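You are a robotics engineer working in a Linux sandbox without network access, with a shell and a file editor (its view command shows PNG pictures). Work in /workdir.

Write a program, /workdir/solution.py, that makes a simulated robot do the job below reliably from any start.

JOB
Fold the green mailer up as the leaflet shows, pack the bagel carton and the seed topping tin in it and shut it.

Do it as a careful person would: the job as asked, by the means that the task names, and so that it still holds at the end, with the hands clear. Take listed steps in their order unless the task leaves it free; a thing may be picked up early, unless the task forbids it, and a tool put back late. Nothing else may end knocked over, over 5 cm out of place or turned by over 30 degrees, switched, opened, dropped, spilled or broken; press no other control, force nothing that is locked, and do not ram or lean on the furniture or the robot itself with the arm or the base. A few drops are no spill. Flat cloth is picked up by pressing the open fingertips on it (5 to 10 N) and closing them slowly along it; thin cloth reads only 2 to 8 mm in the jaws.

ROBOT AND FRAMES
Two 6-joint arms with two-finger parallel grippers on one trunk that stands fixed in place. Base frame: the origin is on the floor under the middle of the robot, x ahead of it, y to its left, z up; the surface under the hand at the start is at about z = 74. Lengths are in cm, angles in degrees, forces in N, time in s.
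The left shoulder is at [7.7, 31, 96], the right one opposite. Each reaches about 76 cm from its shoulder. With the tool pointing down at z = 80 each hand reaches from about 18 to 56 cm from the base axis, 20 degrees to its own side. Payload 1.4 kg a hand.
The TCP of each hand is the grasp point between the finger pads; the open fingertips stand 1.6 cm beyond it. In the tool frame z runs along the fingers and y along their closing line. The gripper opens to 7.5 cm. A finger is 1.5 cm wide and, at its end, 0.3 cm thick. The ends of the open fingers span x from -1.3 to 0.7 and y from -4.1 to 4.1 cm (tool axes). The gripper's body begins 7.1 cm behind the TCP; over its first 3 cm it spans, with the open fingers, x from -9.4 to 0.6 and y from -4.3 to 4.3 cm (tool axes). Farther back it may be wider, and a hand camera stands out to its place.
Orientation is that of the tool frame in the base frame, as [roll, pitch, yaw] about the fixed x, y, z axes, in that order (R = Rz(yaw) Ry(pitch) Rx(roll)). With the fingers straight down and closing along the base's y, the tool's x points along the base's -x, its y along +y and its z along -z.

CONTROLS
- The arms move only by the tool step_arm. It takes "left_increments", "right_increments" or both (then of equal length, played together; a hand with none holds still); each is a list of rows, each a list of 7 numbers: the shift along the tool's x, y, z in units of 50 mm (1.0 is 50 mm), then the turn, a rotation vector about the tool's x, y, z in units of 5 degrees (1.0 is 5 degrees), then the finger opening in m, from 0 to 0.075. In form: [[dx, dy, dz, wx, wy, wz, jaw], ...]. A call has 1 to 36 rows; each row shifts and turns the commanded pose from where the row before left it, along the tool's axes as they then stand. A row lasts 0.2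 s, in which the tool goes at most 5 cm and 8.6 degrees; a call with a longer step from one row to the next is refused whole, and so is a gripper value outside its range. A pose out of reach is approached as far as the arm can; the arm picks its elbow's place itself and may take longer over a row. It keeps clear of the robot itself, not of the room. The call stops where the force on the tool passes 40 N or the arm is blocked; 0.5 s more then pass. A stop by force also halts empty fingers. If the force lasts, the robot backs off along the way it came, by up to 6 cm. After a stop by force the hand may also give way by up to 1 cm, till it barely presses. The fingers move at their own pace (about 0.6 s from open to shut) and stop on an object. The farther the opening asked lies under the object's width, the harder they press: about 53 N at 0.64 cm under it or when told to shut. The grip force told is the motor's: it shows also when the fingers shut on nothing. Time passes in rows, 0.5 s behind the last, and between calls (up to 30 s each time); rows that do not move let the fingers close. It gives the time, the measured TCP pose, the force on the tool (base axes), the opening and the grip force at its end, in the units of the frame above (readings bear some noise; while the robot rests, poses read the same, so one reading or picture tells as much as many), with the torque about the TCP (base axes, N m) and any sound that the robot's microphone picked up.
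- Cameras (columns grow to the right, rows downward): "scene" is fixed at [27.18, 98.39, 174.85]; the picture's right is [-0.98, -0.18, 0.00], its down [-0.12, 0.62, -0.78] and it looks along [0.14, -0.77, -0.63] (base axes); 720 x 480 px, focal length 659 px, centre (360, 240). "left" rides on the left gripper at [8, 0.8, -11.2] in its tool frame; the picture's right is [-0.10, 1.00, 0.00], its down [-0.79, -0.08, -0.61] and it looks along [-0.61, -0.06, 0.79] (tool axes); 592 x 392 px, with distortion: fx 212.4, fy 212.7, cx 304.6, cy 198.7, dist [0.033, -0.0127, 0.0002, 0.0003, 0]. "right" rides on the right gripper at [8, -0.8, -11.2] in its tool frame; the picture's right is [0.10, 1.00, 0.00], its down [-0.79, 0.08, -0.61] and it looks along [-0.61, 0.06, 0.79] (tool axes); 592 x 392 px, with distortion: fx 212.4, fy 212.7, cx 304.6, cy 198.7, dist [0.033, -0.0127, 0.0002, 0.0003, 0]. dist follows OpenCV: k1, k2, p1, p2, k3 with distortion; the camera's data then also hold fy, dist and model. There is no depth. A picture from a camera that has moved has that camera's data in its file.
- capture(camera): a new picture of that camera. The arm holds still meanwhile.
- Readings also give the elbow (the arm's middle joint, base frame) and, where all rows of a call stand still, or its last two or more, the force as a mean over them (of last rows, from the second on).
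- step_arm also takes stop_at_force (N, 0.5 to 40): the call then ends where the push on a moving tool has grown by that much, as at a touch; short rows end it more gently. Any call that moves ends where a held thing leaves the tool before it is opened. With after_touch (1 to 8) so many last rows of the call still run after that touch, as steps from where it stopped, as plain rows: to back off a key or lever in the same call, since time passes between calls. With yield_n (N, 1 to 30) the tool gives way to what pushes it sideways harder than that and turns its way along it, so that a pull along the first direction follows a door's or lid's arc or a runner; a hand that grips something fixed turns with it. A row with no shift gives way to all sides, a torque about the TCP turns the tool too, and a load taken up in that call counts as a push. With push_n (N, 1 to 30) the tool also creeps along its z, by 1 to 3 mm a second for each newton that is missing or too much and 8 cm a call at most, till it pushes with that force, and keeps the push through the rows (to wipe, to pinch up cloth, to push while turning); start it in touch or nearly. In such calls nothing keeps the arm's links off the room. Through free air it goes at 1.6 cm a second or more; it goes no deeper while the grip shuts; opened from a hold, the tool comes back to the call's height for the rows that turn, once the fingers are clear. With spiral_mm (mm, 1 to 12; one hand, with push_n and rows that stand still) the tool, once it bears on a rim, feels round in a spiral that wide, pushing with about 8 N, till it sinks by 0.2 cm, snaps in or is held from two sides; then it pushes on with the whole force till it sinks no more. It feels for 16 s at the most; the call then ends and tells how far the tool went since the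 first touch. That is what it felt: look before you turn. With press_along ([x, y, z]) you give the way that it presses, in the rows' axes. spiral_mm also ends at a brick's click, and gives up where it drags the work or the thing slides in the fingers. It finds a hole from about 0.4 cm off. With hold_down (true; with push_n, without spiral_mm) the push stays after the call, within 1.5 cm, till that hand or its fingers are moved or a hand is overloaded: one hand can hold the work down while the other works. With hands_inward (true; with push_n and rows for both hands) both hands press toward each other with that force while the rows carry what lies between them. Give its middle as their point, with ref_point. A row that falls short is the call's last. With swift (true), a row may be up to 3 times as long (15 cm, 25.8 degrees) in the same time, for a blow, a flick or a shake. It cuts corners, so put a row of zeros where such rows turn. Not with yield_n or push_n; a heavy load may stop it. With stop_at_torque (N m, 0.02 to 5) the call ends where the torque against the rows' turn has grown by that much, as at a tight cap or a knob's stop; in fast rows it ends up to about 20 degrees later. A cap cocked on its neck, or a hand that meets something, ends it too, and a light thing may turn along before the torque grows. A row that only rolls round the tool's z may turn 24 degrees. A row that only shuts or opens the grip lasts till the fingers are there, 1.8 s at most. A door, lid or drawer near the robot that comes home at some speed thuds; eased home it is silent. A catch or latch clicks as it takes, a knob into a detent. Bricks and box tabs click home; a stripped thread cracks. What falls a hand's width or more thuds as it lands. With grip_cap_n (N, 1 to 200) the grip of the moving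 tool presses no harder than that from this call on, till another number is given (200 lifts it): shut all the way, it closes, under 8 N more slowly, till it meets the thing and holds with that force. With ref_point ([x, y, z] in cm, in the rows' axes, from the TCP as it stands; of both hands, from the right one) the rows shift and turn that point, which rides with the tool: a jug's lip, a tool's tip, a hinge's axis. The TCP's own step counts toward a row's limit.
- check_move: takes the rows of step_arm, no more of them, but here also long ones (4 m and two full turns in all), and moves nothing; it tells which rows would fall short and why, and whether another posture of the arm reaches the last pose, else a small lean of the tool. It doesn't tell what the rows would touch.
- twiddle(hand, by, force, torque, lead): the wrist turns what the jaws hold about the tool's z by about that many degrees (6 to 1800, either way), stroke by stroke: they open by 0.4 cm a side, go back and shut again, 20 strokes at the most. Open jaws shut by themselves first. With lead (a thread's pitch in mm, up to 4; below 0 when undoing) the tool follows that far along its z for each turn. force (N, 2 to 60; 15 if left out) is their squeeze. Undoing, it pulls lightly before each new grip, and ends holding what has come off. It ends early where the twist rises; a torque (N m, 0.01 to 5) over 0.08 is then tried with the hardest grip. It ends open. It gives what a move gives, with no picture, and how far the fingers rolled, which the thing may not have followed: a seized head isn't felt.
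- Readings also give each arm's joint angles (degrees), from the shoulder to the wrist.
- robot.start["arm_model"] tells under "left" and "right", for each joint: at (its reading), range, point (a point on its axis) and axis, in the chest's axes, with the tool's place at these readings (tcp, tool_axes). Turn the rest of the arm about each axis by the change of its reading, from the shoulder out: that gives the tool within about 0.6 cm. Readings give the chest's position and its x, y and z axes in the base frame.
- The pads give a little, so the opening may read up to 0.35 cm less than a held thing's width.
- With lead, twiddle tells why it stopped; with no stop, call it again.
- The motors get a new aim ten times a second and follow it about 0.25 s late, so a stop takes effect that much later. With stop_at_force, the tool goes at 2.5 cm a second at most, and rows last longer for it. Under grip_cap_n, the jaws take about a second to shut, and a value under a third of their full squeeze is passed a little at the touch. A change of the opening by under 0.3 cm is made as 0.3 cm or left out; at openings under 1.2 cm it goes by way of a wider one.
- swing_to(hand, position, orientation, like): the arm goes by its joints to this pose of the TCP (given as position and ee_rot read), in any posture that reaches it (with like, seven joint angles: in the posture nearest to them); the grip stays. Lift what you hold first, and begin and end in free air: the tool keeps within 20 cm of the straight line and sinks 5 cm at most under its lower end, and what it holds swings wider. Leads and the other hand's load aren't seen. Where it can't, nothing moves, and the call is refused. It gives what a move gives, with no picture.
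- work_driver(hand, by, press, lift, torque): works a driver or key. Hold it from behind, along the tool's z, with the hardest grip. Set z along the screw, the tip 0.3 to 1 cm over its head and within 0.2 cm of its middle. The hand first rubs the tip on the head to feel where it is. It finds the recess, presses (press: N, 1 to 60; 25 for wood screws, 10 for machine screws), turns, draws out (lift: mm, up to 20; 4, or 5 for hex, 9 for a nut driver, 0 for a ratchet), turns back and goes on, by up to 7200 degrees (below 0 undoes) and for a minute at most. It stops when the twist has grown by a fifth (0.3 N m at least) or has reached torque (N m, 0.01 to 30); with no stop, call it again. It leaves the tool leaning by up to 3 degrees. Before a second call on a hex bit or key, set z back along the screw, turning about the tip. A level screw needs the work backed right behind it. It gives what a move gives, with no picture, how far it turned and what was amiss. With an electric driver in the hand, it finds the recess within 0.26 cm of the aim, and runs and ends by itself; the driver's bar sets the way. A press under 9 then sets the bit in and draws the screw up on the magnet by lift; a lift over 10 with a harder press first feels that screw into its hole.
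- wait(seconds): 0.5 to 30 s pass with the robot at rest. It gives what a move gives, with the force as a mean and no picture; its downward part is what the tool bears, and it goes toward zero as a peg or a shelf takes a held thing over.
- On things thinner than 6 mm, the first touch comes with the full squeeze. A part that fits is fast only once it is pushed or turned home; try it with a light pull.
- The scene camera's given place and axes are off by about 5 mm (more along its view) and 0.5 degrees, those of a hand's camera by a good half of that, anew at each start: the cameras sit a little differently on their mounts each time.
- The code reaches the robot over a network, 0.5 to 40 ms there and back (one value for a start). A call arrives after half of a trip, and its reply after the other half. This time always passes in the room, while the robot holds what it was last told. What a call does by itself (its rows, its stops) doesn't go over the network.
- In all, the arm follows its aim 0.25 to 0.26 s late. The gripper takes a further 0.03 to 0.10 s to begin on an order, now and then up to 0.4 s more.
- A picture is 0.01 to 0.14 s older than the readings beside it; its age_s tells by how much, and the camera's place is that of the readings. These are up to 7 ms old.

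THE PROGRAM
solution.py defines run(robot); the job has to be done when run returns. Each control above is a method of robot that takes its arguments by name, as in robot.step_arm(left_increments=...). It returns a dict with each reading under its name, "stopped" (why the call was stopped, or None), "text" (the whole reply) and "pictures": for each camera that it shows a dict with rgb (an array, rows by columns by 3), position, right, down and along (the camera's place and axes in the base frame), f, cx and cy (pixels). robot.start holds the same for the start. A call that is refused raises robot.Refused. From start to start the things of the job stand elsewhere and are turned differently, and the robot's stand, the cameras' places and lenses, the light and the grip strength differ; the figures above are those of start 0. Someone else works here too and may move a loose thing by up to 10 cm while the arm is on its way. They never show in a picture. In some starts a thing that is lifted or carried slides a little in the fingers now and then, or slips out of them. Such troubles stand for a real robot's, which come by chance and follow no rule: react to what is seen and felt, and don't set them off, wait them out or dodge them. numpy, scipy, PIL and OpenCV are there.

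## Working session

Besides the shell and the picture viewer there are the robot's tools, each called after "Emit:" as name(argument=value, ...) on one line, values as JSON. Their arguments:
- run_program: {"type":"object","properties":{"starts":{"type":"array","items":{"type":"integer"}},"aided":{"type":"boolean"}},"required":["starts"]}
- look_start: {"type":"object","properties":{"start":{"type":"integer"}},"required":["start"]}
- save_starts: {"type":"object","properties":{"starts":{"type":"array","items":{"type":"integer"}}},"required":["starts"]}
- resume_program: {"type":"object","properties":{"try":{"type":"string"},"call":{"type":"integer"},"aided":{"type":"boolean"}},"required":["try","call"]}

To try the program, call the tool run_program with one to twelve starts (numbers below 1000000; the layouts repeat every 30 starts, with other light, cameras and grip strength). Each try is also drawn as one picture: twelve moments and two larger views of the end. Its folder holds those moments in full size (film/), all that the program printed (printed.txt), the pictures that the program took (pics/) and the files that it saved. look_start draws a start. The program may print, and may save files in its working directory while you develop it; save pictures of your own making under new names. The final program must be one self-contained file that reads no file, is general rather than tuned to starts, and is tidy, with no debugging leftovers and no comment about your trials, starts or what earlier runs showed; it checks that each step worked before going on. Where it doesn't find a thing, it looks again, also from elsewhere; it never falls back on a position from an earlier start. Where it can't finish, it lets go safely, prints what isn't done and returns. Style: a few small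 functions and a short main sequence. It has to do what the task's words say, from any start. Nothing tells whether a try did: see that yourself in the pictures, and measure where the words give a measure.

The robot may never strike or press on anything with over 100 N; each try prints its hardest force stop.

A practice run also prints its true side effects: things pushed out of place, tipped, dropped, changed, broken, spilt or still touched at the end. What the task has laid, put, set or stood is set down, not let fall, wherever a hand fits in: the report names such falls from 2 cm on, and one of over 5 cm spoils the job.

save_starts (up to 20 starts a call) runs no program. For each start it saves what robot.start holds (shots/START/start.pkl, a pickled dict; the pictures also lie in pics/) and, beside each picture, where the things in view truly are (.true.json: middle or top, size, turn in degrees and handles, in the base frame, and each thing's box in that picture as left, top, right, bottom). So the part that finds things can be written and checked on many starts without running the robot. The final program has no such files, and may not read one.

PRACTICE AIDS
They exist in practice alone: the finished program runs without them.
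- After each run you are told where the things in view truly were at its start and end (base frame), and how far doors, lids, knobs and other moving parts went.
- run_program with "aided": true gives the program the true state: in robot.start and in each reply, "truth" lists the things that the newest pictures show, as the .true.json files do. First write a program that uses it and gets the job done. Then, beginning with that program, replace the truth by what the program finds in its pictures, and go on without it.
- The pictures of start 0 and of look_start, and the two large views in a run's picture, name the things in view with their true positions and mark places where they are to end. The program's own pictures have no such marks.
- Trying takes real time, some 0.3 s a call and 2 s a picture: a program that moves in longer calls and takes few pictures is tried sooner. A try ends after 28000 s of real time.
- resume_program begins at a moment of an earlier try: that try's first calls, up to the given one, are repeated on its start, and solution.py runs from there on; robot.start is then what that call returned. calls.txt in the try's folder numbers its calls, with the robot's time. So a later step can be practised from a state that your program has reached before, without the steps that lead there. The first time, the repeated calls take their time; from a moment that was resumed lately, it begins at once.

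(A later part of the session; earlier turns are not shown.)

```bash
cd /workdir && ls && wc -l src/* && cat mk.sh last.sh && cat src/a_head.py src/b_arm.py
```

```text
__pycache__
dry.py
kin.py
last.sh
lib0.py
mk.sh
offline.py
pics
runs
shots
solution.py
src
start0
t_body.py
t_cal.py
t_cal2.py
t_cal3.py
t_cal4.py
t_cal5.py
t_cal6.py
t_cal7.py
t_cal8.py
t_coll.py
t_d1.py
t_plan.py
tmp
tools.py
vis0.py
   48 src/a_head.py
  182 src/b_arm.py
  191 src/c_flat.py
   50 src/dev.py
   85 src/e_moves.py
   19 src/survey.py
    6 src/x0.py
   26 src/x1.py
   31 src/x2.py
  638 total
#!/bin/bash
cd /workdir/src; cat a_head.py b_arm.py c_flat.py dev.py "$@" > ../solution.py; python3 -m py_compile ../solution.py
#!/bin/bash
ls -d /workdir/runs/* | sort | tail -${1:-1} | head -1
"""Folds a roll-end mailer from its flat blank, packs a carton and a tin in it and shuts it.

Lengths are in cm, angles in degrees.  Points on the mailer are (u, v, w): u to the right along
the front wall, v from the front wall to the back wall, w up, from the middle of its floor.
"""
import cv2
import numpy as np
from scipy.ndimage import map_coordinates
from scipy.spatial.transform import Rotation

TABLE = 74.0
X, Y, Z = np.eye(3)
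RAD = np.pi / 180


class Trouble(Exception):
    """The job cannot go on."""


def unit(a):
    a = np.asarray(a, float)
    return a / (np.linalg.norm(a, axis=-1, keepdims=True) + 1e-12)


def turn(axis, degrees):
    x, y, z = unit(axis)
    k = np.array([[0, -z, y], [z, 0, -x], [-y, x, 0]])
    return np.eye(3) + np.sin(degrees * RAD) * k + (1 - np.cos(degrees * RAD)) * k @ k


def rotation(vector):
    return turn(vector, np.linalg.norm(vector))


def rotvec(matrix):
    return cv2.Rodrigues(matrix)[0].ravel() / RAD


def frame(z, x):
    """Tool axes with the fingers along z and the camera side as near to x as can be."""
    z = unit(z)
    x = unit(x - z * (z @ x))
    return np.c_[x, np.cross(z, x), z]


def wrap(degrees):
    return (degrees + 180) % 360 - 180


# ---------------------------------------------------------------- arms

JOINTS = [0, 1, 3, 4, 5, 6]
FRICTION = np.array([0.4, 0.72, 0.55, 0.62, 0.55, 0.5])    # lag of each moving joint, degrees
BACKLASH = np.array([0.16, 0.04, 0, 0.04, 0.07, 0.09])    # the unread part of that lag
STIFFNESS = np.array([80, 80, 80, 10, 10, 10]) * RAD      # N m per degree
SAG = np.array([0, 0.05, 0.07, 0.36, 0.35, 0])            # unread give, degrees per N m
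MASSES = np.array([1.2, 1.0, 0.45, 0.4, 0.7])
HOME = np.array([0, 28, 119, 31, 90, 0.0])                # posture in which the read position is right
USUAL_OFFSET = np.array([0, -0.6, -0.1, 0, 0, 0])
TIP = np.array([0.1, 0.0, 1.6])                           # end of the shut fingers, tool axes


class Arm:
    """Kinematics of one arm, with the errors of its readings as far as they are known."""

    def __init__(self, side, start):
        model, chest = start["arm_model"][side], np.array(start["chest position"])
        self.side, self.sign = side, 1 if side == "right" else -1
        self.at = np.array(model["at"])[JOINTS]
        self.low, self.high = np.array(model["range"])[JOINTS].T + [[2.0], [-2.0]]
        self.points = np.array(model["point"])[JOINTS] + chest
        self.axes = unit(np.array(model["axis"])[JOINTS])
        self.tcp = np.array(model["tcp"]) + chest
        self.tool = Rotation.from_matrix(np.array(model["tool_axes"]).T).as_matrix()
        self.lead = np.zeros(6)
        self.correct(np.zeros(6))
        self.read(start)
        self.aim, self.command = self.q.copy(), self.reading
        self.jaw = min(start[side + "_grip_width"], 7.5)

    def chain(self, q):
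        """Tool place and axes, and each joint's point and axis."""
        r, t, points, axes = np.eye(3), np.zeros(3), [], []
        for point, axis, angle in zip(self.points, self.axes, q - self.at):
            points.append(r @ point + t)
            axes.append(r @ axis)
            r = r @ turn(axis, angle)
            t = points[-1] - r @ point
        return r @ self.tcp + t, r @ self.tool, np.array(points), np.array(axes)

    def error(self, q):
        """True joint angles less the read ones."""
        p, r, points, axes = self.chain(q)
        centres = np.vstack([(points[1:4] + points[2:5]) / 2, points[5], p + r @ [-4, 0, -8]])
        moment = np.cumsum((centres * MASSES[:, None])[::-1], 0)[::-1]
        lever = moment - np.cumsum(MASSES[::-1])[::-1, None] * points[1:]
        torque = -0.0981 * (lever[:, 1] * axes[1:, 0] - lever[:, 0] * axes[1:, 1])
        return self.offset + SAG * np.r_[0, torque]

    def correct(self, offset):
        self.offset = USUAL_OFFSET + offset
        self.shift = self.chain(HOME)[0] - self.chain(HOME + self.error(HOME))[0]

    def jacobian(self, q, point):
        """Shift of a point on the tool and turn of the tool for a degree of each joint."""
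        _, _, points, axes = self.chain(q)
        return np.vstack([np.cross(axes, point - points).T * RAD, axes.T])

    def solve(self, p, r, q, bounded=True):
        """Joint angles near q that put the model's tool at a pose, and by how far they miss."""
        for _ in range(25):
            now, axes_now, points, axes = self.chain(q)
            miss = np.r_[p - now, 0.25 * rotvec(r @ axes_now.T)]
            if np.linalg.norm(miss) < 0.005:
                break
            j = np.vstack([np.cross(axes, now - points).T * RAD, 0.25 * axes.T])
            step = j.T @ np.linalg.solve(j @ j.T + 1e-4 * np.eye(6), miss)
            q = q + step * min(1, 25 / np.abs(step).max())
            if bounded:
                q = np.clip(q, self.low, self.high)
        return q, np.linalg.norm(miss)

    def joints_for(self, tip, r, near):
        """Readings at which the fingertips truly are at a pose."""
        q, miss = self.solve(tip - r @ TIP - self.shift, r, near + self.offset)
        return np.clip(q - self.error(q - self.offset), self.low, self.high), miss

    def pose(self, q=None):
        """True place of the fingertips and true tool axes."""
        q = self.q if q is None else q
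        p, r, _, _ = self.chain(q + self.error(q))
        return p + r @ TIP + self.shift, r

    def read(self, reply):
        r = Rotation.from_euler("xyz", reply[self.side + "_ee_rot"], degrees=True).as_matrix()
        self.reading = np.array(reply[self.side + "_position"]), r
        rough = np.array(reply[self.side + "_joint angles"])[JOINTS]
        self.q = self.solve(*self.reading, rough, bounded=False)[0] - BACKLASH * np.sign(self.lead)
        self.force = np.array(reply[self.side + "_force"])
        self.width = reply[self.side + "_grip_width"]

    def facing(self, tip, pitch, roll=0):
        """Tool axes leaning out from the shoulder by pitch, the camera on the shoulder's side."""
        out = unit((tip - self.points[0]) * [1, 1, 0])
        return frame(out * np.sin(pitch * RAD) - Z * np.cos(pitch * RAD), -out - Z * 1e-3) @ turn(Z, roll)


class Hands:
    """Moves both arms along fingertip paths, making up for their friction and their errors."""

    def __init__(self, robot):
        self.robot = robot
        self.left, self.right = Arm("left", robot.start), Arm("right", robot.start)
        self.arms = self.left, self.right
        self.heard = ""

    def line(self, arm, waypoints, speed=4.0, spin=7.0):
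        """Joint rows through waypoints (tip, axes[, jaw[, force]]), in straight lines."""
        q, jaw, rows = arm.aim, arm.jaw, []
        p0, r0 = arm.pose(q)
        for p, r, *rest in waypoints:
            jaw = jaw if not rest or rest[0] is None else rest[0]
            force = rest[1] if len(rest) > 1 else None
            swing = rotvec(r @ r0.T)
            n = max(1, int(np.ceil(max(np.linalg.norm(p - p0) / speed, np.linalg.norm(swing) / spin) - 0.01)))
            for k in np.arange(1, n + 1) / n:
                q, miss = arm.joints_for(p0 + k * (p - p0), rotation(k * swing) @ r0, q)
                if miss > 0.3:
                    note(f"MISS {arm.side} {miss:.1f} at {p0 + k * (p - p0)} q {q}")
                rows.append((q, jaw, force))
            p0, r0 = p, r
        return rows

    def swing(self, arm, tip, r, jaw=None):
        """Joint rows straight through joint space to a pose."""
        goal, miss = arm.joints_for(tip, r, np.r_[arm.aim[0], 30, 90, 40, 90, 0])
        if miss > 0.3:
            note(f"MISS swing {arm.side} {miss:.1f} at {tip} q {goal}")
        n = int(np.abs(goal - arm.aim).max() / 5) + 1
        return [(arm.aim + (goal - arm.aim) * k / n, arm.jaw if jaw is None else jaw, None) for k in range(1, n + 1)]

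    def play(self, plans, **options):
        """Runs joint rows {arm: [(q, jaw, force)]}; the shorter plan waits at its end."""
        poses = {}
        for arm, rows in plans.items():
            poses[arm], at = [], arm.q.copy()
            for q, jaw, force in rows:
                moving = np.abs(q - at) > 0.08
                arm.lead = np.where(moving, np.sign(q - at) * FRICTION, arm.lead)
                at = np.where(moving, q, at)
                goal = q + arm.lead
                if force is not None:
                    goal = goal + np.asarray(force) @ arm.jacobian(q, arm.pose(q)[0])[:3] / RAD / 100 / STIFFNESS
                poses[arm].append((*arm.chain(np.clip(goal, arm.low - 1, arm.high + 1))[:2], jaw))
                arm.aim, arm.jaw = q, jaw
        self.send(poses, **options)

    def send(self, poses, **options):
        rows = {arm: [] for arm in poses}
        for i in range(max(map(len, poses.values()))):
            goals = {arm: path[min(i, len(path) - 1)] for arm, path in poses.items()}
            n = 1 + int(max(max(np.linalg.norm(p - arm.command[0]) / 4.8,
                                np.linalg.norm(rotvec(arm.command[1].T @ r)) / 8.3) for arm, (p, r, _) in goals.items()))
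            for arm, (p, r, jaw) in goals.items():
                p0, r0 = arm.command
                spin = rotvec(r0.T @ r) / n
                for k in range(n):
                    shift = (r0 @ rotation(k * spin)).T @ (p - p0) / n
                    rows[arm].append([*map(float, shift / 5), *map(float, spin / 5), float(jaw) / 100])
                arm.command = p, r
        for i in range(0, max(map(len, rows.values())), 36):
            reply = self.robot.step_arm(**{arm.side + "_increments": r[i:i + 36] for arm, r in rows.items()}, **options)
            for arm in self.arms:
                arm.read(reply)
            self.heard += reply["text"]
            trace(self, reply, list(poses))
            if reply["stopped"] or "out of reach" in reply["text"]:
                raise Trouble("desync")

    def go(self, arm, *waypoints, **pace):
        self.play({arm: self.line(arm, waypoints, **pace)})

    def settle(self, *arms, within=0.15):
        """Repeats the last aim until the fingertips are there."""
        for _ in range(3):
            off = [a for a in arms if np.linalg.norm(a.pose()[0] - a.pose(a.aim)[0]) > within]
            if not off:
                break
            self.play({a: [(a.aim, a.jaw, None)] for a in off})
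```

```bash
cd /workdir && cat src/c_flat.py src/dev.py src/survey.py src/x0.py src/x1.py src/e_moves.py
```

```text
# ---------------------------------------------------------------- the blank

CARD = 0.3
HALF = [(0, -10.9), (0.75, -11.2), (1.05, -11.95), (9.0, -11.95), (9.0, -11.7), (11.8, -11.55), (14.25, -10.25),
        (14.25, -6.4), (13.9, -5.9), (15.63, -5.75), (15.63, -5.4), (22.45, -5.1), (22.45, 5.1), (15.63, 5.4),
        (15.63, 5.75), (13.9, 5.9), (14.25, 6.4), (14.25, 10.25), (11.8, 11.55), (9.0, 11.75), (8.4, 12.2),
        (9.5, 12.55), (10.7, 13.2), (11.8, 14.2), (12.8, 15.5), (13.65, 17.0), (13.65, 20.25), (8.22, 22.25),
        (8.22, 22.93), (7.8, 22.93), (7.8, 26.6), (7.65, 27.37), (7.21, 28.01), (6.57, 28.45), (5.8, 28.6)]
OUTLINE = np.array(HALF + [(-u, v) for u, v in HALF[:0:-1]])


def along_edges(polygon, step=0.5):
    """Points on a counter-clockwise polygon's longer sides, and the outward normals there."""
    points, normals = [], []
    for a, b in zip(polygon, np.roll(polygon, -1, 0)):
        length = np.linalg.norm(b - a)
        if length > 0.9:
            n, d = max(1, int((length - 0.5) / step)), (b - a) / length
            for k in range(n):
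                points.append([*(a + d * (0.25 + (k + 0.5) / n * (length - 0.5))), 0])
                normals.append([d[1], -d[0], 0])
    return np.array(points), np.array(normals)


RIM, RIM_NORMALS = along_edges(OUTLINE)


class View:
    """A picture with its camera; the camera's pose follows the calibration."""

    def __init__(self, name, picture, arm):
        self.name, self.picture, self.arm = name, picture, arm
        self.given = np.array(picture["position"]), np.array([picture[k] for k in ("right", "down", "along")]).T
        self.place, self.axes = self.given
        smooth = cv2.GaussianBlur(picture["rgb"].astype(np.float32), (0, 0), 0.7)
        self.rgb, self.red = smooth, smooth[..., 0].copy()
        self.green = (smooth @ np.float32([-0.6, 1, -0.4])) / (smooth.sum(-1) + 30)
        if arm:
            p, r = arm.reading
            self.q, self.given = arm.q.copy(), (r.T @ (self.place - p) - TIP, r.T @ self.axes)

    def correct(self, errors):
        """Places the camera by the shift and turn of its mount; gives how all the errors move it."""
        place, axes = self.given[0] + errors[-6:-3], rotation(errors[-3:]) @ self.given[1]
        if not self.arm:
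            self.place, self.axes = place, axes
            return np.eye(6)
        arm = self.arm
        tip, r = arm.pose(self.q)
        self.place, self.axes = tip + r @ place, r @ axes
        joints = arm.jacobian(self.q + arm.offset, self.place - arm.shift)
        joints[:3] -= arm.jacobian(HOME, arm.chain(HOME)[0])[:3]
        return np.hstack([joints, np.kron(np.eye(2), r)])

    def project(self, points):
        d, c = (points - self.place) @ self.axes, self.picture
        xy = d[..., :2] / np.maximum(d[..., 2:], 1e-3)
        if "dist" in c:
            r2 = np.minimum((xy ** 2).sum(-1, keepdims=True), 3.2)
            xy = xy * (1 + c["dist"][0] * r2 + c["dist"][1] * r2 ** 2)
        return xy * [c["f"], c.get("fy", c["f"])] + [c["cx"] - 0.5, c["cy"] - 0.5]

    def sample(self, image, pixels):
        return map_coordinates(image, [pixels[..., 1], pixels[..., 0]], order=1, cval=np.nan)

    def find_edges(self, pixels, normals, reach):
        """How far along each normal green card gives way to something lighter, NaN where nowhere."""
        s = np.arange(-reach - 4, reach + 4.01, 0.5)
        line = pixels[:, None] + s[:, None] * normals[:, None]
        green, red = self.sample(self.green, line), self.sample(self.red, line)
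        rise = red[:, 10:-6] - red[:, 6:-10]
        fits = (green[:, :-16] > 0.055) & (green[:, 16:] < 0.04) & (red[:, 16:] > 1.5 * red[:, :-16])
        score = np.nan_to_num(np.where(fits, rise / (red[:, 16:] + 1), 0)) * (1 - 0.3 * np.abs(s[8:-8]) / reach)
        i, best = np.arange(len(pixels)), score.argmax(1)
        j = best.clip(1, score.shape[1] - 2)
        a, b, c = rise[i, j - 1], rise[i, j], rise[i, j + 1]
        found = s[8:-8][j] + 0.5 * np.clip(0.5 * (a - c) / np.minimum(a - 2 * b + c, -1e-6), -1, 1)
        return np.where((score[i, best] > 0.12) & (j == best), found, np.nan)


def place_of(pose):
    """Origin and axes of the mailer's frame for (x, y, yaw)."""
    return np.array([pose[0], pose[1], TABLE]), turn(Z, pose[2])


def spot_blank(views):
    """Rough (x, y, yaw) of the flat blank: its outline matched to a plan view of the table."""
    xs, ys = np.arange(-15, 110, 1.0), np.arange(-80, 80, 1.0)
    grid = np.stack([*np.meshgrid(xs, ys), np.full((len(ys), len(xs)), TABLE)], -1)
    vote = 0
    for view in views:
        pixels = view.project(grid)
        green, red = view.sample(view.green, pixels), view.sample(view.red, pixels)
        vote = vote + (green > 0.055) * 1.0 - ((green < 0.03) & (red > 80)) * 1.0
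    best = (-np.inf,)
    for yaw in range(-180, 180, 4):
        shape = np.zeros((71, 71), np.float32)
        corners = (OUTLINE @ turn(Z, yaw)[:2, :2].T + 35) * 16
        cv2.fillPoly(shape, [corners.round().astype(np.int32)], 1.0, shift=4)
        shape = 2 * shape - cv2.dilate(shape, np.ones((5, 5)))
        match = cv2.matchTemplate(np.clip(vote, -1, 1).astype(np.float32), shape, cv2.TM_CCORR)
        row, column = np.unravel_index(match.argmax(), match.shape)
        best = max(best, (match.max(), xs[column + 35], ys[row + 35], yaw))
    return np.array(best[1:]), best[0]


def rim_equations(view, pose, reach):
    """Edge misses of the flat blank in a view, and how the camera's shift and turn change them."""
    origin, axes = place_of(pose)
    points, normals = origin + RIM @ axes.T, RIM_NORMALS @ axes.T
    points[:, 2] += CARD * (((view.place - points) * normals).sum(1) < 0)
    pixels = view.project(points)
    slope = np.stack([view.project(points + 0.01 * e) - pixels for e in np.eye(3)], 1) / 0.01
    tangent = np.einsum("ni,nij->nj", np.cross(Z, normals), slope)
    across = unit(tangent[:, ::-1] * [1, -1])
    across *= np.sign(np.einsum("ni,nij,nj->n", normals, slope, across))[:, None]
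    miss = view.find_edges(pixels, across, reach)
    seen = np.isfinite(miss)
    pull = np.einsum("nij,nj->ni", slope, across)[seen]
    return miss[seen], -np.hstack([pull, np.cross(points[seen] - view.place, pull) * RAD])


class Eyes:
    """Takes pictures and keeps the errors of the arms and cameras, measured on the flat blank."""

    SLOTS = {"left": slice(0, 12), "right": slice(12, 24), "scene": slice(24, 30)}
    SPREAD = np.array([0.5, 0.5, 0.5, 3, 2, 3, 0.3, 0.3, 0.3, 0.35, 0.35, 0.35] * 2 + [0.6] * 3 + [0.5] * 3)
    PLAY = {"scene": np.array([0.03] * 3 + [0.02] * 3), "hand": np.array([0.06] * 3 + [0.13] * 3)}

    def __init__(self, hands):
        self.hands, self.errors, self.records = hands, np.zeros(30), []

    def take(self, name):
        picture = self.hands.robot.capture(camera=name)["pictures"][name]
        view = View(name, picture, getattr(self.hands, name, None))
        view.correct(self.errors[self.SLOTS[name]])
        keep(view)
        return view

    def lock_on(self, view, pose, spread):
        """Moves the view's camera until the blank's outline fits; gives the fit's weight, or None."""
        total, prior = np.zeros(6), np.diag(1 / np.repeat(spread, 3) ** 2)
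        for reach in (30, 20, 12, 8, 4, 3, 3):
            miss, slope = rim_equations(view, pose, reach)
            if len(miss) < 40:
                return None
            step, scale = np.zeros(6), reach / 5
            for _ in range(4):
                weight = 1 / (scale ** 2 + (miss - slope @ step) ** 2)
                normal = slope.T @ (slope * weight[:, None])
                step = np.linalg.solve(normal + prior, slope.T @ (weight * miss) - prior @ total)
            total += step
            view.place, view.axes = view.place + step[:3], rotation(step[3:]) @ view.axes
        return normal / 3 if np.median(np.abs(miss - slope @ step)) < 0.5 else None

    def calibrate(self, views, pose):
        """Fits the errors and the flat blank's pose to these views and to all earlier ones."""
        group = []
        for view in views:
            weight = self.lock_on(view, pose, (1.5, 3.0))
            if weight is not None:
                origin, axes = place_of(pose)
                noise = np.linalg.inv(weight + 1e-6 * np.eye(6)) + np.diag(self.PLAY["hand" if view.arm else "scene"] ** 2)
                group.append((view, axes.T @ (view.place - origin), axes.T @ view.axes, np.linalg.inv(noise)))
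        if not group:
            return None
        self.records.append((np.array(pose, float), group))
        for _ in range(4):
            size = 30 + 3 * len(self.records)
            normal = np.diag(np.r_[1 / self.SPREAD ** 2, np.full(size - 30, 1e-3)])
            right = np.r_[-self.errors / self.SPREAD ** 2, np.zeros(size - 30)]
            for i, (at, records) in enumerate(self.records):
                origin, axes = place_of(at)
                for view, place, tilt, weight in records:
                    slope = np.zeros((6, size))
                    slope[:, self.SLOTS[view.name]] = view.correct(self.errors[self.SLOTS[view.name]])
                    slope[:, 30 + 3 * i:33 + 3 * i] = -np.c_[np.eye(6)[:, :2], np.r_[np.cross(Z, axes @ place) * RAD, Z]]
                    miss = np.r_[origin + axes @ place - view.place, rotvec(axes @ tilt @ view.axes.T)]
                    weight = weight / (1 + miss @ weight @ miss / 40)
                    normal += slope.T @ weight @ slope
                    right += slope.T @ weight @ miss
            step = np.linalg.solve(normal, right)
            self.errors += step[:30]
            for i, (at, _) in enumerate(self.records):
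                at += step[30 + 3 * i:33 + 3 * i]
            for arm in self.hands.arms:
                arm.correct(self.errors[self.SLOTS[arm.side]][:6])
        note(f"calibrated on {len(group)}/{len(views)}", self.records[-1][0], self.errors)
        return self.records[-1][0].copy()


import pickle, time, os
np.set_printoptions(precision=2, suppress=True, linewidth=250)
LOG = open('log.txt', 'w')
DEV = dict(n=0, truth={}, origin=None, views=[], dyn=[])
def note(*a): print(*a, file=LOG, flush=True)
def short(name): return ''.join(w[0] for w in name.split()[2:]).replace('w', '').replace('lid', 'l') or 'M'
def digest(reply):
    if 'truth' not in reply: return ''
    o = []
    for t in reply['truth']:
        DEV['truth'][t['name']] = t
        if t['name'] == 'green mailer':
            o.insert(0, 'M(%.1f %.1f %.0f%s)' % (*t['centre'][:2], t['yaw'], ' tilt%d' % t['tilt'] if t['tilt'] else ''))
        elif abs(t.get('now', 0)) > 0.9: o.append(''.join(w[0] for w in t['name'].split()[2:]) + '=%.0f' % t['now'])
    return ' '.join(o[:1] + sorted(o[1:]))
def local(p):
    if DEV['origin'] is None: return p
    o, r = place_of(DEV['origin']); return (p - o) @ r
def fmt(a, d=1): return '(' + ' '.join('%.*f' % (d, x) for x in a) + ')'
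def trace(hands, reply, arms):
    DEV['n'] += 1
    s = ''
    for a in arms:
        p = a.pose()[0]; e = local(p) - local(a.pose(a.aim)[0])
        s += f" {a.side[0].upper()}{fmt(local(p))} e{fmt(e)} F{fmt(local(a.force) - local(0 * X), 0)} j{a.width:.1f}"
        DEV['dyn'].append((a.side, a.q.copy(), a.command, a.force, reply[a.side + '_ft_torque']))
    extra = [l for l in reply['text'].split('\n') if not l.startswith(('time_s', 'left_', 'right_', 'chest', 'left joints', 'right joints'))]
    note(DEV['n'], 't%.0f' % reply['time_s'] + s, digest(reply), reply['stopped'] or '', extra or '')
def keep(view):
    DEV['n'] += 1
    DEV['views'].append(dict(n=DEV['n'], name=view.name, picture=view.picture, place=view.place, axes=view.axes, truth=dict(DEV['truth'])))
def true_pose():
    m = DEV['truth']['green mailer']; return np.array([*m['centre'][:2], m['yaw']])
def save(name, *things):
    hands = things[0]; robot = hands.robot; hands.robot = None
    data = dict(n=DEV['n'], arms=[dict(a.__dict__) for a in hands.arms], errors=things[1].errors, rest=things[2:], origin=DEV['origin'])
    pickle.dump(data, open(name + '.pkl', 'wb')); hands.robot = robot
    note('SAVED', name, 'at call', DEV['n'])
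def restore(robot, path):
    data = pickle.load(open(path, 'rb'))
    hands = Hands.__new__(Hands); hands.robot = robot; hands.heard = ''; arms = []
    for d in data['arms']:
        a = Arm.__new__(Arm); a.__dict__.update(d); arms.append(a)
    hands.left, hands.right = hands.arms = tuple(arms)
    eyes = Eyes(hands); eyes.errors = data['errors']; DEV['n'] = data['n']; DEV['origin'] = data['origin']; digest(robot.start)
    return (hands, eyes, *data['rest'])
def finish():
    pickle.dump(dict(views=DEV['views'], dyn=DEV['dyn']), open('dev.pkl', 'wb'))

def survey(hands, eyes):
    hands.play({a: hands.swing(a, np.array([22, -a.sign * 42, 92.]), a.facing(np.array([22, -a.sign * 42, 92.]), 10), 0) for a in hands.arms})
    views = [eyes.take('scene')]
    pose, score = spot_blank(views); note('spot', pose, score)
    c = place_of(pose)[0]
    for dx, dy, up, pitch, roll in [(-8, 22, 14, 25, 0), (4, 24, 10, 10, 60), (0, 16, 12, 35, -50), (-10, 16, 8, 15, 10)]:
        plans = {}
        for a in hands.arms:
            p = c + [dx, -a.sign * dy, up]
            plans[a] = hands.swing(a, p, a.facing(p, pitch, roll * a.sign))
        hands.play(plans)
        views += [eyes.take(a.side) for a in hands.arms]
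    return eyes.calibrate(views, pose)
def run(robot):
    digest(robot.start)
    try: main(robot)
    except Trouble as e: note('TROUBLE', e)
    finally: finish()
def lean(d, deg, x): return frame(unit(d) * np.sin(deg * RAD) - Z * np.cos(deg * RAD), x)
def sync(b):
    b.pose = true_pose(); DEV['origin'] = b.pose.copy()
def main(robot):
    hands, eyes, pose = restore(robot, FROM)
    b = Bench(hands, eyes, pose); steps(b)
    save('end', hands, eyes, b.pose)
FROM = '/workdir/tmp/good1.pkl'
def steps(b):
    hands = b.hands; L, R = hands.arms
    b.go(R, (22, -5, 14), lean=10, pitch=10, roll=30)
    b.go(L, (0, 6.5, 5), lean=15, roll=90, jaw=7)
    b.press(L, 0, 6.5, 12, lean=15, roll=90)
    start, goal = b.pose.copy(), np.array([39, 0, -90.]); ways = []
    pull = np.array([0, 6.5, 0]) if start[1] < -1 else 0 * Z
    for k in np.linspace(0, 1, 9)[1:]:
        b.pose = start + k * (goal - start); ways.append(b.way(L, (0, 6.5, CARD), lean=15, roll=90, jaw=7, force=-12 * Z + 5 * np.array([1, 0.25, 0])))
    hands.go(L, *ways); b.rise(L, 4); sync(b); note(b.pose)
    b.go(L, (5.5, 6, 5), lean=32, roll=90, jaw=7)
    b.press(L, 5.5, 6, 15, lean=32, roll=90)
    front = Flap(4.5, FRONT, -Y, WALL)
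    b.go(R, (4, -13, 8), lean=10, pitch=10, roll=90, jaw=7, finger=1)
    peel(b, R, front); crease(b, R, front, 20)
    if not hasattr(hands, 'log'): save('front', hands, b.eyes, b.pose)
    b.eyes.take('right')
    crease_front_ear(b, R)
    b.eyes.take('right')
    ear = Flap(EAR, 8.4, X, 4.95)
    b.go(R, (16, 8, 9), lean=10, jaw=7, finger=-1)
    peel(b, R, ear); crease(b, R, ear, 30)
    b.go(R, (22, 0, 9), lean=10, jaw=7, finger=-1)
    peel(b, R, Flap(16, 0, X, 6.45))
    b.eyes.take('right')

# ---------------------------------------------------------------- moves in the mailer's frame

FRONT, BACK, SIDE, EAR, WALL = -5.65, 5.66, 9.32, 9.0, 6.3


def polar(radius, degrees):
    return radius * np.cos(degrees * RAD), radius * np.sin(degrees * RAD)


class Bench:
    """Fingertip moves in the mailer's frame, with u toward the moving arm's own side."""

    def __init__(self, hands, eyes, pose):
        self.hands, self.eyes, self.pose = hands, eyes, np.array(pose, float)

    def way(self, arm, at, lean=0, pitch=0, roll=0, jaw=0, finger=0, force=None):
        """A waypoint.  The fingers point to the middle by lean and to the back by pitch; roll turns
        the camera from the front to the arm's side; finger 1 or -1 puts that one fingertip there."""
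        origin, axes = place_of(self.pose)
        axes = axes * [arm.sign, 1, 1]
        r = turn(Y, lean) @ turn(X, pitch) @ turn(Z, roll) @ frame(-Z, -Y)
        tip = np.array(at, float) - finger * jaw / 2 * r[:, 1]
        return origin + axes @ tip, axes @ r * [1, arm.sign, 1], jaw, None if force is None else axes @ force

    def rows(self, arm, points, speed=4.0, **style):
        """Joint rows through points, each (u, v, w) or (u, v, w, {changes of style from here on})."""
        ways = []
        for point in points:
            style.update(*point[3:])
            ways.append(self.way(arm, point[:3], **style))
        return self.hands.line(arm, ways, speed)

    def go(self, arm, *points, **style):
        self.hands.play({arm: self.rows(arm, points, **style)})

    def press(self, arm, u, v, force=20, **style):
        """Holds the card down with both fingertips."""
        self.go(arm, (u, v, 3), (u, v, 1), (u, v, 0.1), *[(u, v, CARD, dict(force=-k * force * Z)) for k in (0.3, 0.6, 1)],
                jaw=7, **style)

    def rise(self, arm, by=6):
        p, r = arm.pose()
        self.hands.go(arm, (p, r), (p + Z, r), (p + by * Z, r))


class Flap:
    """A panel that lies flat: a point on its hinge, the way it points (X or -Y) and its length."""

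    def __init__(self, u, v, out, length):
        self.hinge, self.out, self.length = np.array([u, v, 0.0]), out, length
        self.tilt, self.style = ("lean", dict(finger=-1)) if out[0] else ("pitch", dict(finger=1, roll=90, lean=8))

    def at(self, angle, beyond=0, up=0, push=0, down=0, tilt=None):
        ray = self.out * np.cos(angle * RAD) + Z * np.sin(angle * RAD)
        changes = dict(force=-push * ray - down * Z, **({} if tilt is None else {self.tilt: tilt}))
        return (*(self.hinge + (self.length + beyond) * ray + up * Z), changes)


def peel(bench, arm, flap):
    """Lifts a flat panel by friction on its edge, far enough for it to stay ajar."""
    at = flap.at
    bench.go(arm, at(0, 1.2, 3, tilt=10), at(0, 1.0, 1), at(0, 0.9, 0.4), at(0, 0.8), at(0, 0.7, down=2), at(0, 0.3, push=1, down=2),
             at(0, push=2, down=2), at(0, push=4, down=2), at(0, push=4, down=1), jaw=7, **flap.style)
    bench.go(arm, at(2, push=4, tilt=10), at(7, push=4), at(15, push=4, tilt=6), at(25, push=4, tilt=0), at(35, push=3, tilt=-5),
             at(42, push=3, tilt=-8), at(42, 1.0), at(30, 2.0, tilt=5), jaw=7, **flap.style)


def crease(bench, arm, flap, tilt):
    """Gets under a panel that is ajar and presses it right over, so that it springs back to upright."""
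    at = flap.at
    bench.go(arm, at(15, 2, tilt=tilt), at(0, 1.5, 0.8), at(0, 1.0, 0.25), at(0, 0.3, 0.2), at(2, -0.1), at(8, -0.6), at(20, -1.0),
             *[at(angle, -1.4) for angle in (35, 55, 75, 95, 115, 135, 155, 170, 178, 178)], **flap.style)
    bench.go(arm, at(150, -1.4, tilt=tilt), at(120, -1.2), at(90, -0.8), at(70, 0), at(70, 3), **flap.style)


def crease_front_ear(bench, arm):
    """Sweeps the ear of the standing front wall round and pinches it flat against the wall."""
    def at(angle, radius=3.3, w=2.8, **style):
        u, v = polar(radius, angle)
        return EAR + u, FRONT + v, w, style
    style = dict(lean=42, roll=90, jaw=7.5, finger=-1)
    bench.go(arm, at(-50, w=9), at(-45), *[at(angle) for angle in range(-20, 141, 20)], **style)
    bench.go(arm, at(150, jaw=5), at(160, jaw=3), at(170, jaw=1.5), at(174, jaw=0.8), at(174), at(174), **style)
    bench.go(arm, at(160, jaw=3), at(130, jaw=6), at(90), at(60), at(60, w=9), **style)
```

```bash
cd /workdir && ls tmp runs runs/018* runs/018*/* | head -120; cat dry.py tools.py offline.py; cat src/x2.py
```

```text
runs/018_start1/calls.txt
runs/018_start1/dev.pkl
runs/018_start1/end.pkl
runs/018_start1/film.png
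runs/018_start1/front.pkl
runs/018_start1/log.txt
runs/018_start1/printed.txt
runs/018_start1/solution.py

runs:
003_start17
004_start17
005_start1
006_start1
006_start21
006_start4
007_start21
008_start1
009_start1
010_start1
011_start1
012_start1
013_start1
014_start1
015_start1
016_start1
017_start1
018_start1

runs/018_start1:
calls.txt
dev.pkl
end.pkl
film
film.png
front.pkl
log.txt
pics
printed.txt
solution.py

runs/018_start1/film:
00_18s.png
01_24s.png
02_31s.png
03_31s.png
04_38s.png
05_44s.png
06_50s.png
07_55s.png
08_64s.png
09_64s.png
10_70s.png
11_72s.png

runs/018_start1/pics:
037_right.json
037_right.png
042_right.json
042_right.png
054_right.json
054_right.png

tmp:
cal.pkl
cal1.py
cal2.py
cal3.py
coll.npy
good1.pkl
k.py
l.png
m.png
mean_left.png
mean_right.png
plan.png
pnp.pkl
reach.py
templ.png
templ.py
tips.py
from offline import *
ZC=np.load('/workdir/tmp/coll.npy')
def spheres(a,q):
    p,r,P,A=a.chain(q); r=r*[1,a.sign,1]; z=ZC; T=z[12:].reshape(-1,4)
    d=P[3]-P[2]; n=np.cross(d/np.linalg.norm(d),A[3])
    c=[P[2]+d*k+n*(z[4]+z[5]*k) for k in (0.3,0.5,0.65,0.8,0.9)]+[P[3],(P[3]+P[4])/2,P[4],P[4]+A[4]*z[7]]
    return np.vstack([c,p+T[:,:3]@r.T]),np.r_[[z[0]]*5,z[1],z[2],z[3],z[6],T[:,3]]
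NAMES=['fore']*5+['j4','j45','j5','j5b']+['fing']*2+['body']*4+['mot']*2+['cam']*2+['body']*4
def clearance(L,ql,R,qr):
    (a,ra),(b,rb)=spheres(L,ql),spheres(R,qr)
    d=np.linalg.norm(a[:,None]-b,axis=-1)-ra[:,None]-rb; i,j=np.unravel_index(d.argmin(),d.shape)
    return d.min(),NAMES[i]+'/'+NAMES[j]
BODY=np.array([[x,y,z] for x in (-9.4,-4.4,.6) for y in (-4.3,4.3) for z in (-7.1,-10)]+[[10,y,z] for y in (-2,2) for z in (-9.5,-13)]+[[-4.4+3.5*np.cos(t),3.5*np.sin(t),z] for t in np.arange(6) for z in (-13,-17,-21)])
def make(*parts,start=1,pose=(38,0,-90)):
    g=load(*parts); H=g['Hands']
    class Dry(H):
        log=[]; quiet=False
        def play(s,plans,**o):
            n=max(map(len,plans.values())); best=(99,''); low=99; lim=99; trunk=99; path=[]
            for i in range(n):
                for a,rows in plans.items():
                    a.aim,a.jaw,f=rows[min(i,len(rows)-1)]; a.q=a.aim.copy(); a.width=a.jaw
                    a.cmd=a.q+(0 if f is None else np.asarray(f)@a.jacobian(a.q,a.pose()[0])[:3]/g['RAD']/100/g['STIFFNESS'])
                    p,r=a.pose(); pts=p+(BODY-g['TIP'])@r.T; low=min(low,pts[:,2].min()-74); path.append(pts)
                    for q in (a.q,a.cmd): c,rr=spheres(a,q); trunk=min(trunk,(c[5:,0]-rr[5:]).min()-9,(152-q[2])/2)
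                    lim=min(lim,np.minimum(a.cmd-a.low,a.high-a.cmd).min())
                best=min(best,clearance(s.left,s.left.q,s.right,s.right.q),*[clearance(s.left,x,s.right,y) for x in (s.left.q,s.left.cmd) for y in (s.right.q,s.right.cmd)])
            s.log.append((best[0],low,lim,np.array(path)))
            if not s.quiet:
                print('%2d rows'%n,' '.join(a.side[0].upper()+g['fmt'](g['local'](a.pose()[0]))+g['fmt'](a.q,0) for a in plans),'| clear %.1f %s low %.1f lim %.0f trunk %.0f'%(*best,low,lim,trunk))
    h=Dry(Fake(pickle.load(open(f'/workdir/shots/{start}/start.pkl','rb'))))
    for a in h.arms: a.cmd=a.q.copy()
    g['DEV']['origin']=np.array(pose,float)
    return g,h,g['Bench'](h,None,pose)
def pair(b,l,r):
    """clearance and joint margins for two static (point, style) poses"""
    L,R=b.hands.arms; qs=[];ms=[]
    for a,(pt,st) in ((L,l),(R,r)):
        w=b.way(a,pt,**st); q,m=a.joints_for(w[0],w[1],np.array([30,30,90,40,90,0.])); qs.append(q); ms.append(m)
    return (*clearance(L,qs[0],R,qs[1]),max(ms))

if __name__=='__main__':
    import sys
    pose=[float(x) for x in sys.argv[2].split(',')] if len(sys.argv)>2 else (39,0,-90)
    g,h,b=make(*sys.argv[1].split(','),pose=pose)
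    class E:
        def take(s,n): pass
    b.eyes=E(); g['sync']=lambda b:None
    h.quiet=True
    for a in h.arms: b.go(a,(22,-5,14),lean=10,pitch=10,roll=30)
    h.quiet=False
    g['steps'](b)
import numpy as np, cv2, json, glob, pickle
def montage(paths, cols, out, scale=1.0, labels=None, crop=None):
    ims=[]
    for i,p in enumerate(paths):
        im=cv2.imread(p) if isinstance(p,str) else p.copy()
        if crop: im=im[crop[1]:crop[3],crop[0]:crop[2]]
        if scale!=1: im=cv2.resize(im,None,fx=scale,fy=scale,interpolation=cv2.INTER_AREA if scale<1 else cv2.INTER_CUBIC)
        im=np.ascontiguousarray(im)
        if labels: cv2.putText(im,str(labels[i]),(4,16),0,0.55,(0,255,255),2)
        ims.append(im)
    h=max(i.shape[0] for i in ims); w=max(i.shape[1] for i in ims)
    rows=(len(ims)+cols-1)//cols
    M=np.zeros((rows*h,cols*w,3),np.uint8)
    for i,im in enumerate(ims):
        r,c=divmod(i,cols); M[r*h:r*h+im.shape[0],c*w:c*w+im.shape[1]]=im
    cv2.imwrite(out,M)
def truth_of(i):
    T={}
    for c in ['scene','left','right']:
        for t in json.load(open(f'/workdir/shots/{i}/pics/000_{c}.true.json'))['things']: T[t['name']]=t
    return T
def start_of(i): return pickle.load(open(f'/workdir/shots/{i}/start.pkl','rb'))
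def loadpic(p):
    d=json.load(open(p[:-4]+'.json'))
    d={k:(np.array(v) if isinstance(v,list) else v) for k,v in d.items()}
    d['rgb']=cv2.imread(p)[:,:,::-1].copy(); return d
def proj(pic,P):
    d=P-pic['position']; z=d@pic['along']; x=d@pic['right']/z; y=d@pic['down']/z
    if 'dist' in pic:
        k1,k2,p1,p2,k3=pic['dist']; r=x*x+y*y; g=1+k1*r+k2*r*r+k3*r**3
        x,y=x*g+2*p1*x*y+p2*(r+2*x*x),y*g+p1*(r+2*y*y)+2*p2*x*y
    return np.stack([pic['cx']+pic['f']*x,pic['cy']+pic.get('fy',pic['f'])*y],-1)
import sys, os, pickle, numpy as np
def load(*parts):
    src = ''.join(open('/workdir/src/' + p).read() for p in ('a_head.py', 'b_arm.py', 'c_flat.py', 'dev.py') + parts)
    src = src.replace("LOG = open('log.txt', 'w')", "import sys; LOG = sys.stdout")
    g = {}; exec(compile(src, 'sol', 'exec'), g); return g
class Fake:
    def __init__(s, start): s.start = start
import re
def main(robot):
    hands, eyes, pose = restore(robot, '/workdir/tmp/good1.pkl'); L, R = hands.arms
    b = Bench(hands, eyes, [38, 0, -90]); rng = np.random.default_rng(0); out = []
    def style(): return dict(lean=rng.uniform(-5, 45), pitch=rng.uniform(-5, 50), roll=rng.choice([0, 90, rng.uniform(-60, 150)]))
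    b.go(R, (32, 0, 14), lean=10, pitch=10, roll=30)
    for i in range(36):
        while True:
            w = b.way(L, (rng.uniform(-2, 12), rng.uniform(-10, 8), rng.uniform(7, 12)), **style())
            if L.joints_for(w[0], w[1], np.r_[L.aim[0], 30, 90, 40, 90, 0])[1] < 0.05: break
        hands.play({L: hands.swing(L, w[0], w[1], jaw=rng.choice([0, 7]))})
        tl = local(L.pose()[0])
        for j in range(22):
            st = style()
            end = np.array([rng.uniform(-14, -2), rng.uniform(-12, 9), rng.uniform(4, 16)])
            ws = [b.way(R, end + [k, 0, 0], **st) for k in np.arange(33, -0.1, -1.0)]
            q, qs = np.r_[R.aim[0], 30, 90, 40, 90, 0], []
            for w in ws:
                q, miss = R.joints_for(w[0], w[1], q)
                if miss > 0.05: break
                qs.append(q)
            if len(qs) < 22: continue
            p0, r0 = R.command; rows = []
            for q in qs:
                p, r = R.chain(q)[:2]
                rows.append([*map(float, r0.T @ (p - p0) / 5), *map(float, rotvec(r0.T @ r) / 5), 0.0]); p0, r0 = p, r
            try: text = robot.check_move(right_increments=rows)['text']
            except robot.Refused as e: text = 'REFUSED ' + str(e)
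            out.append((L.q.copy(), L.width, qs, text))
    pickle.dump(out, open('checks.pkl', 'wb'))
    for o in out[:5]: note(o[3][:400])
```

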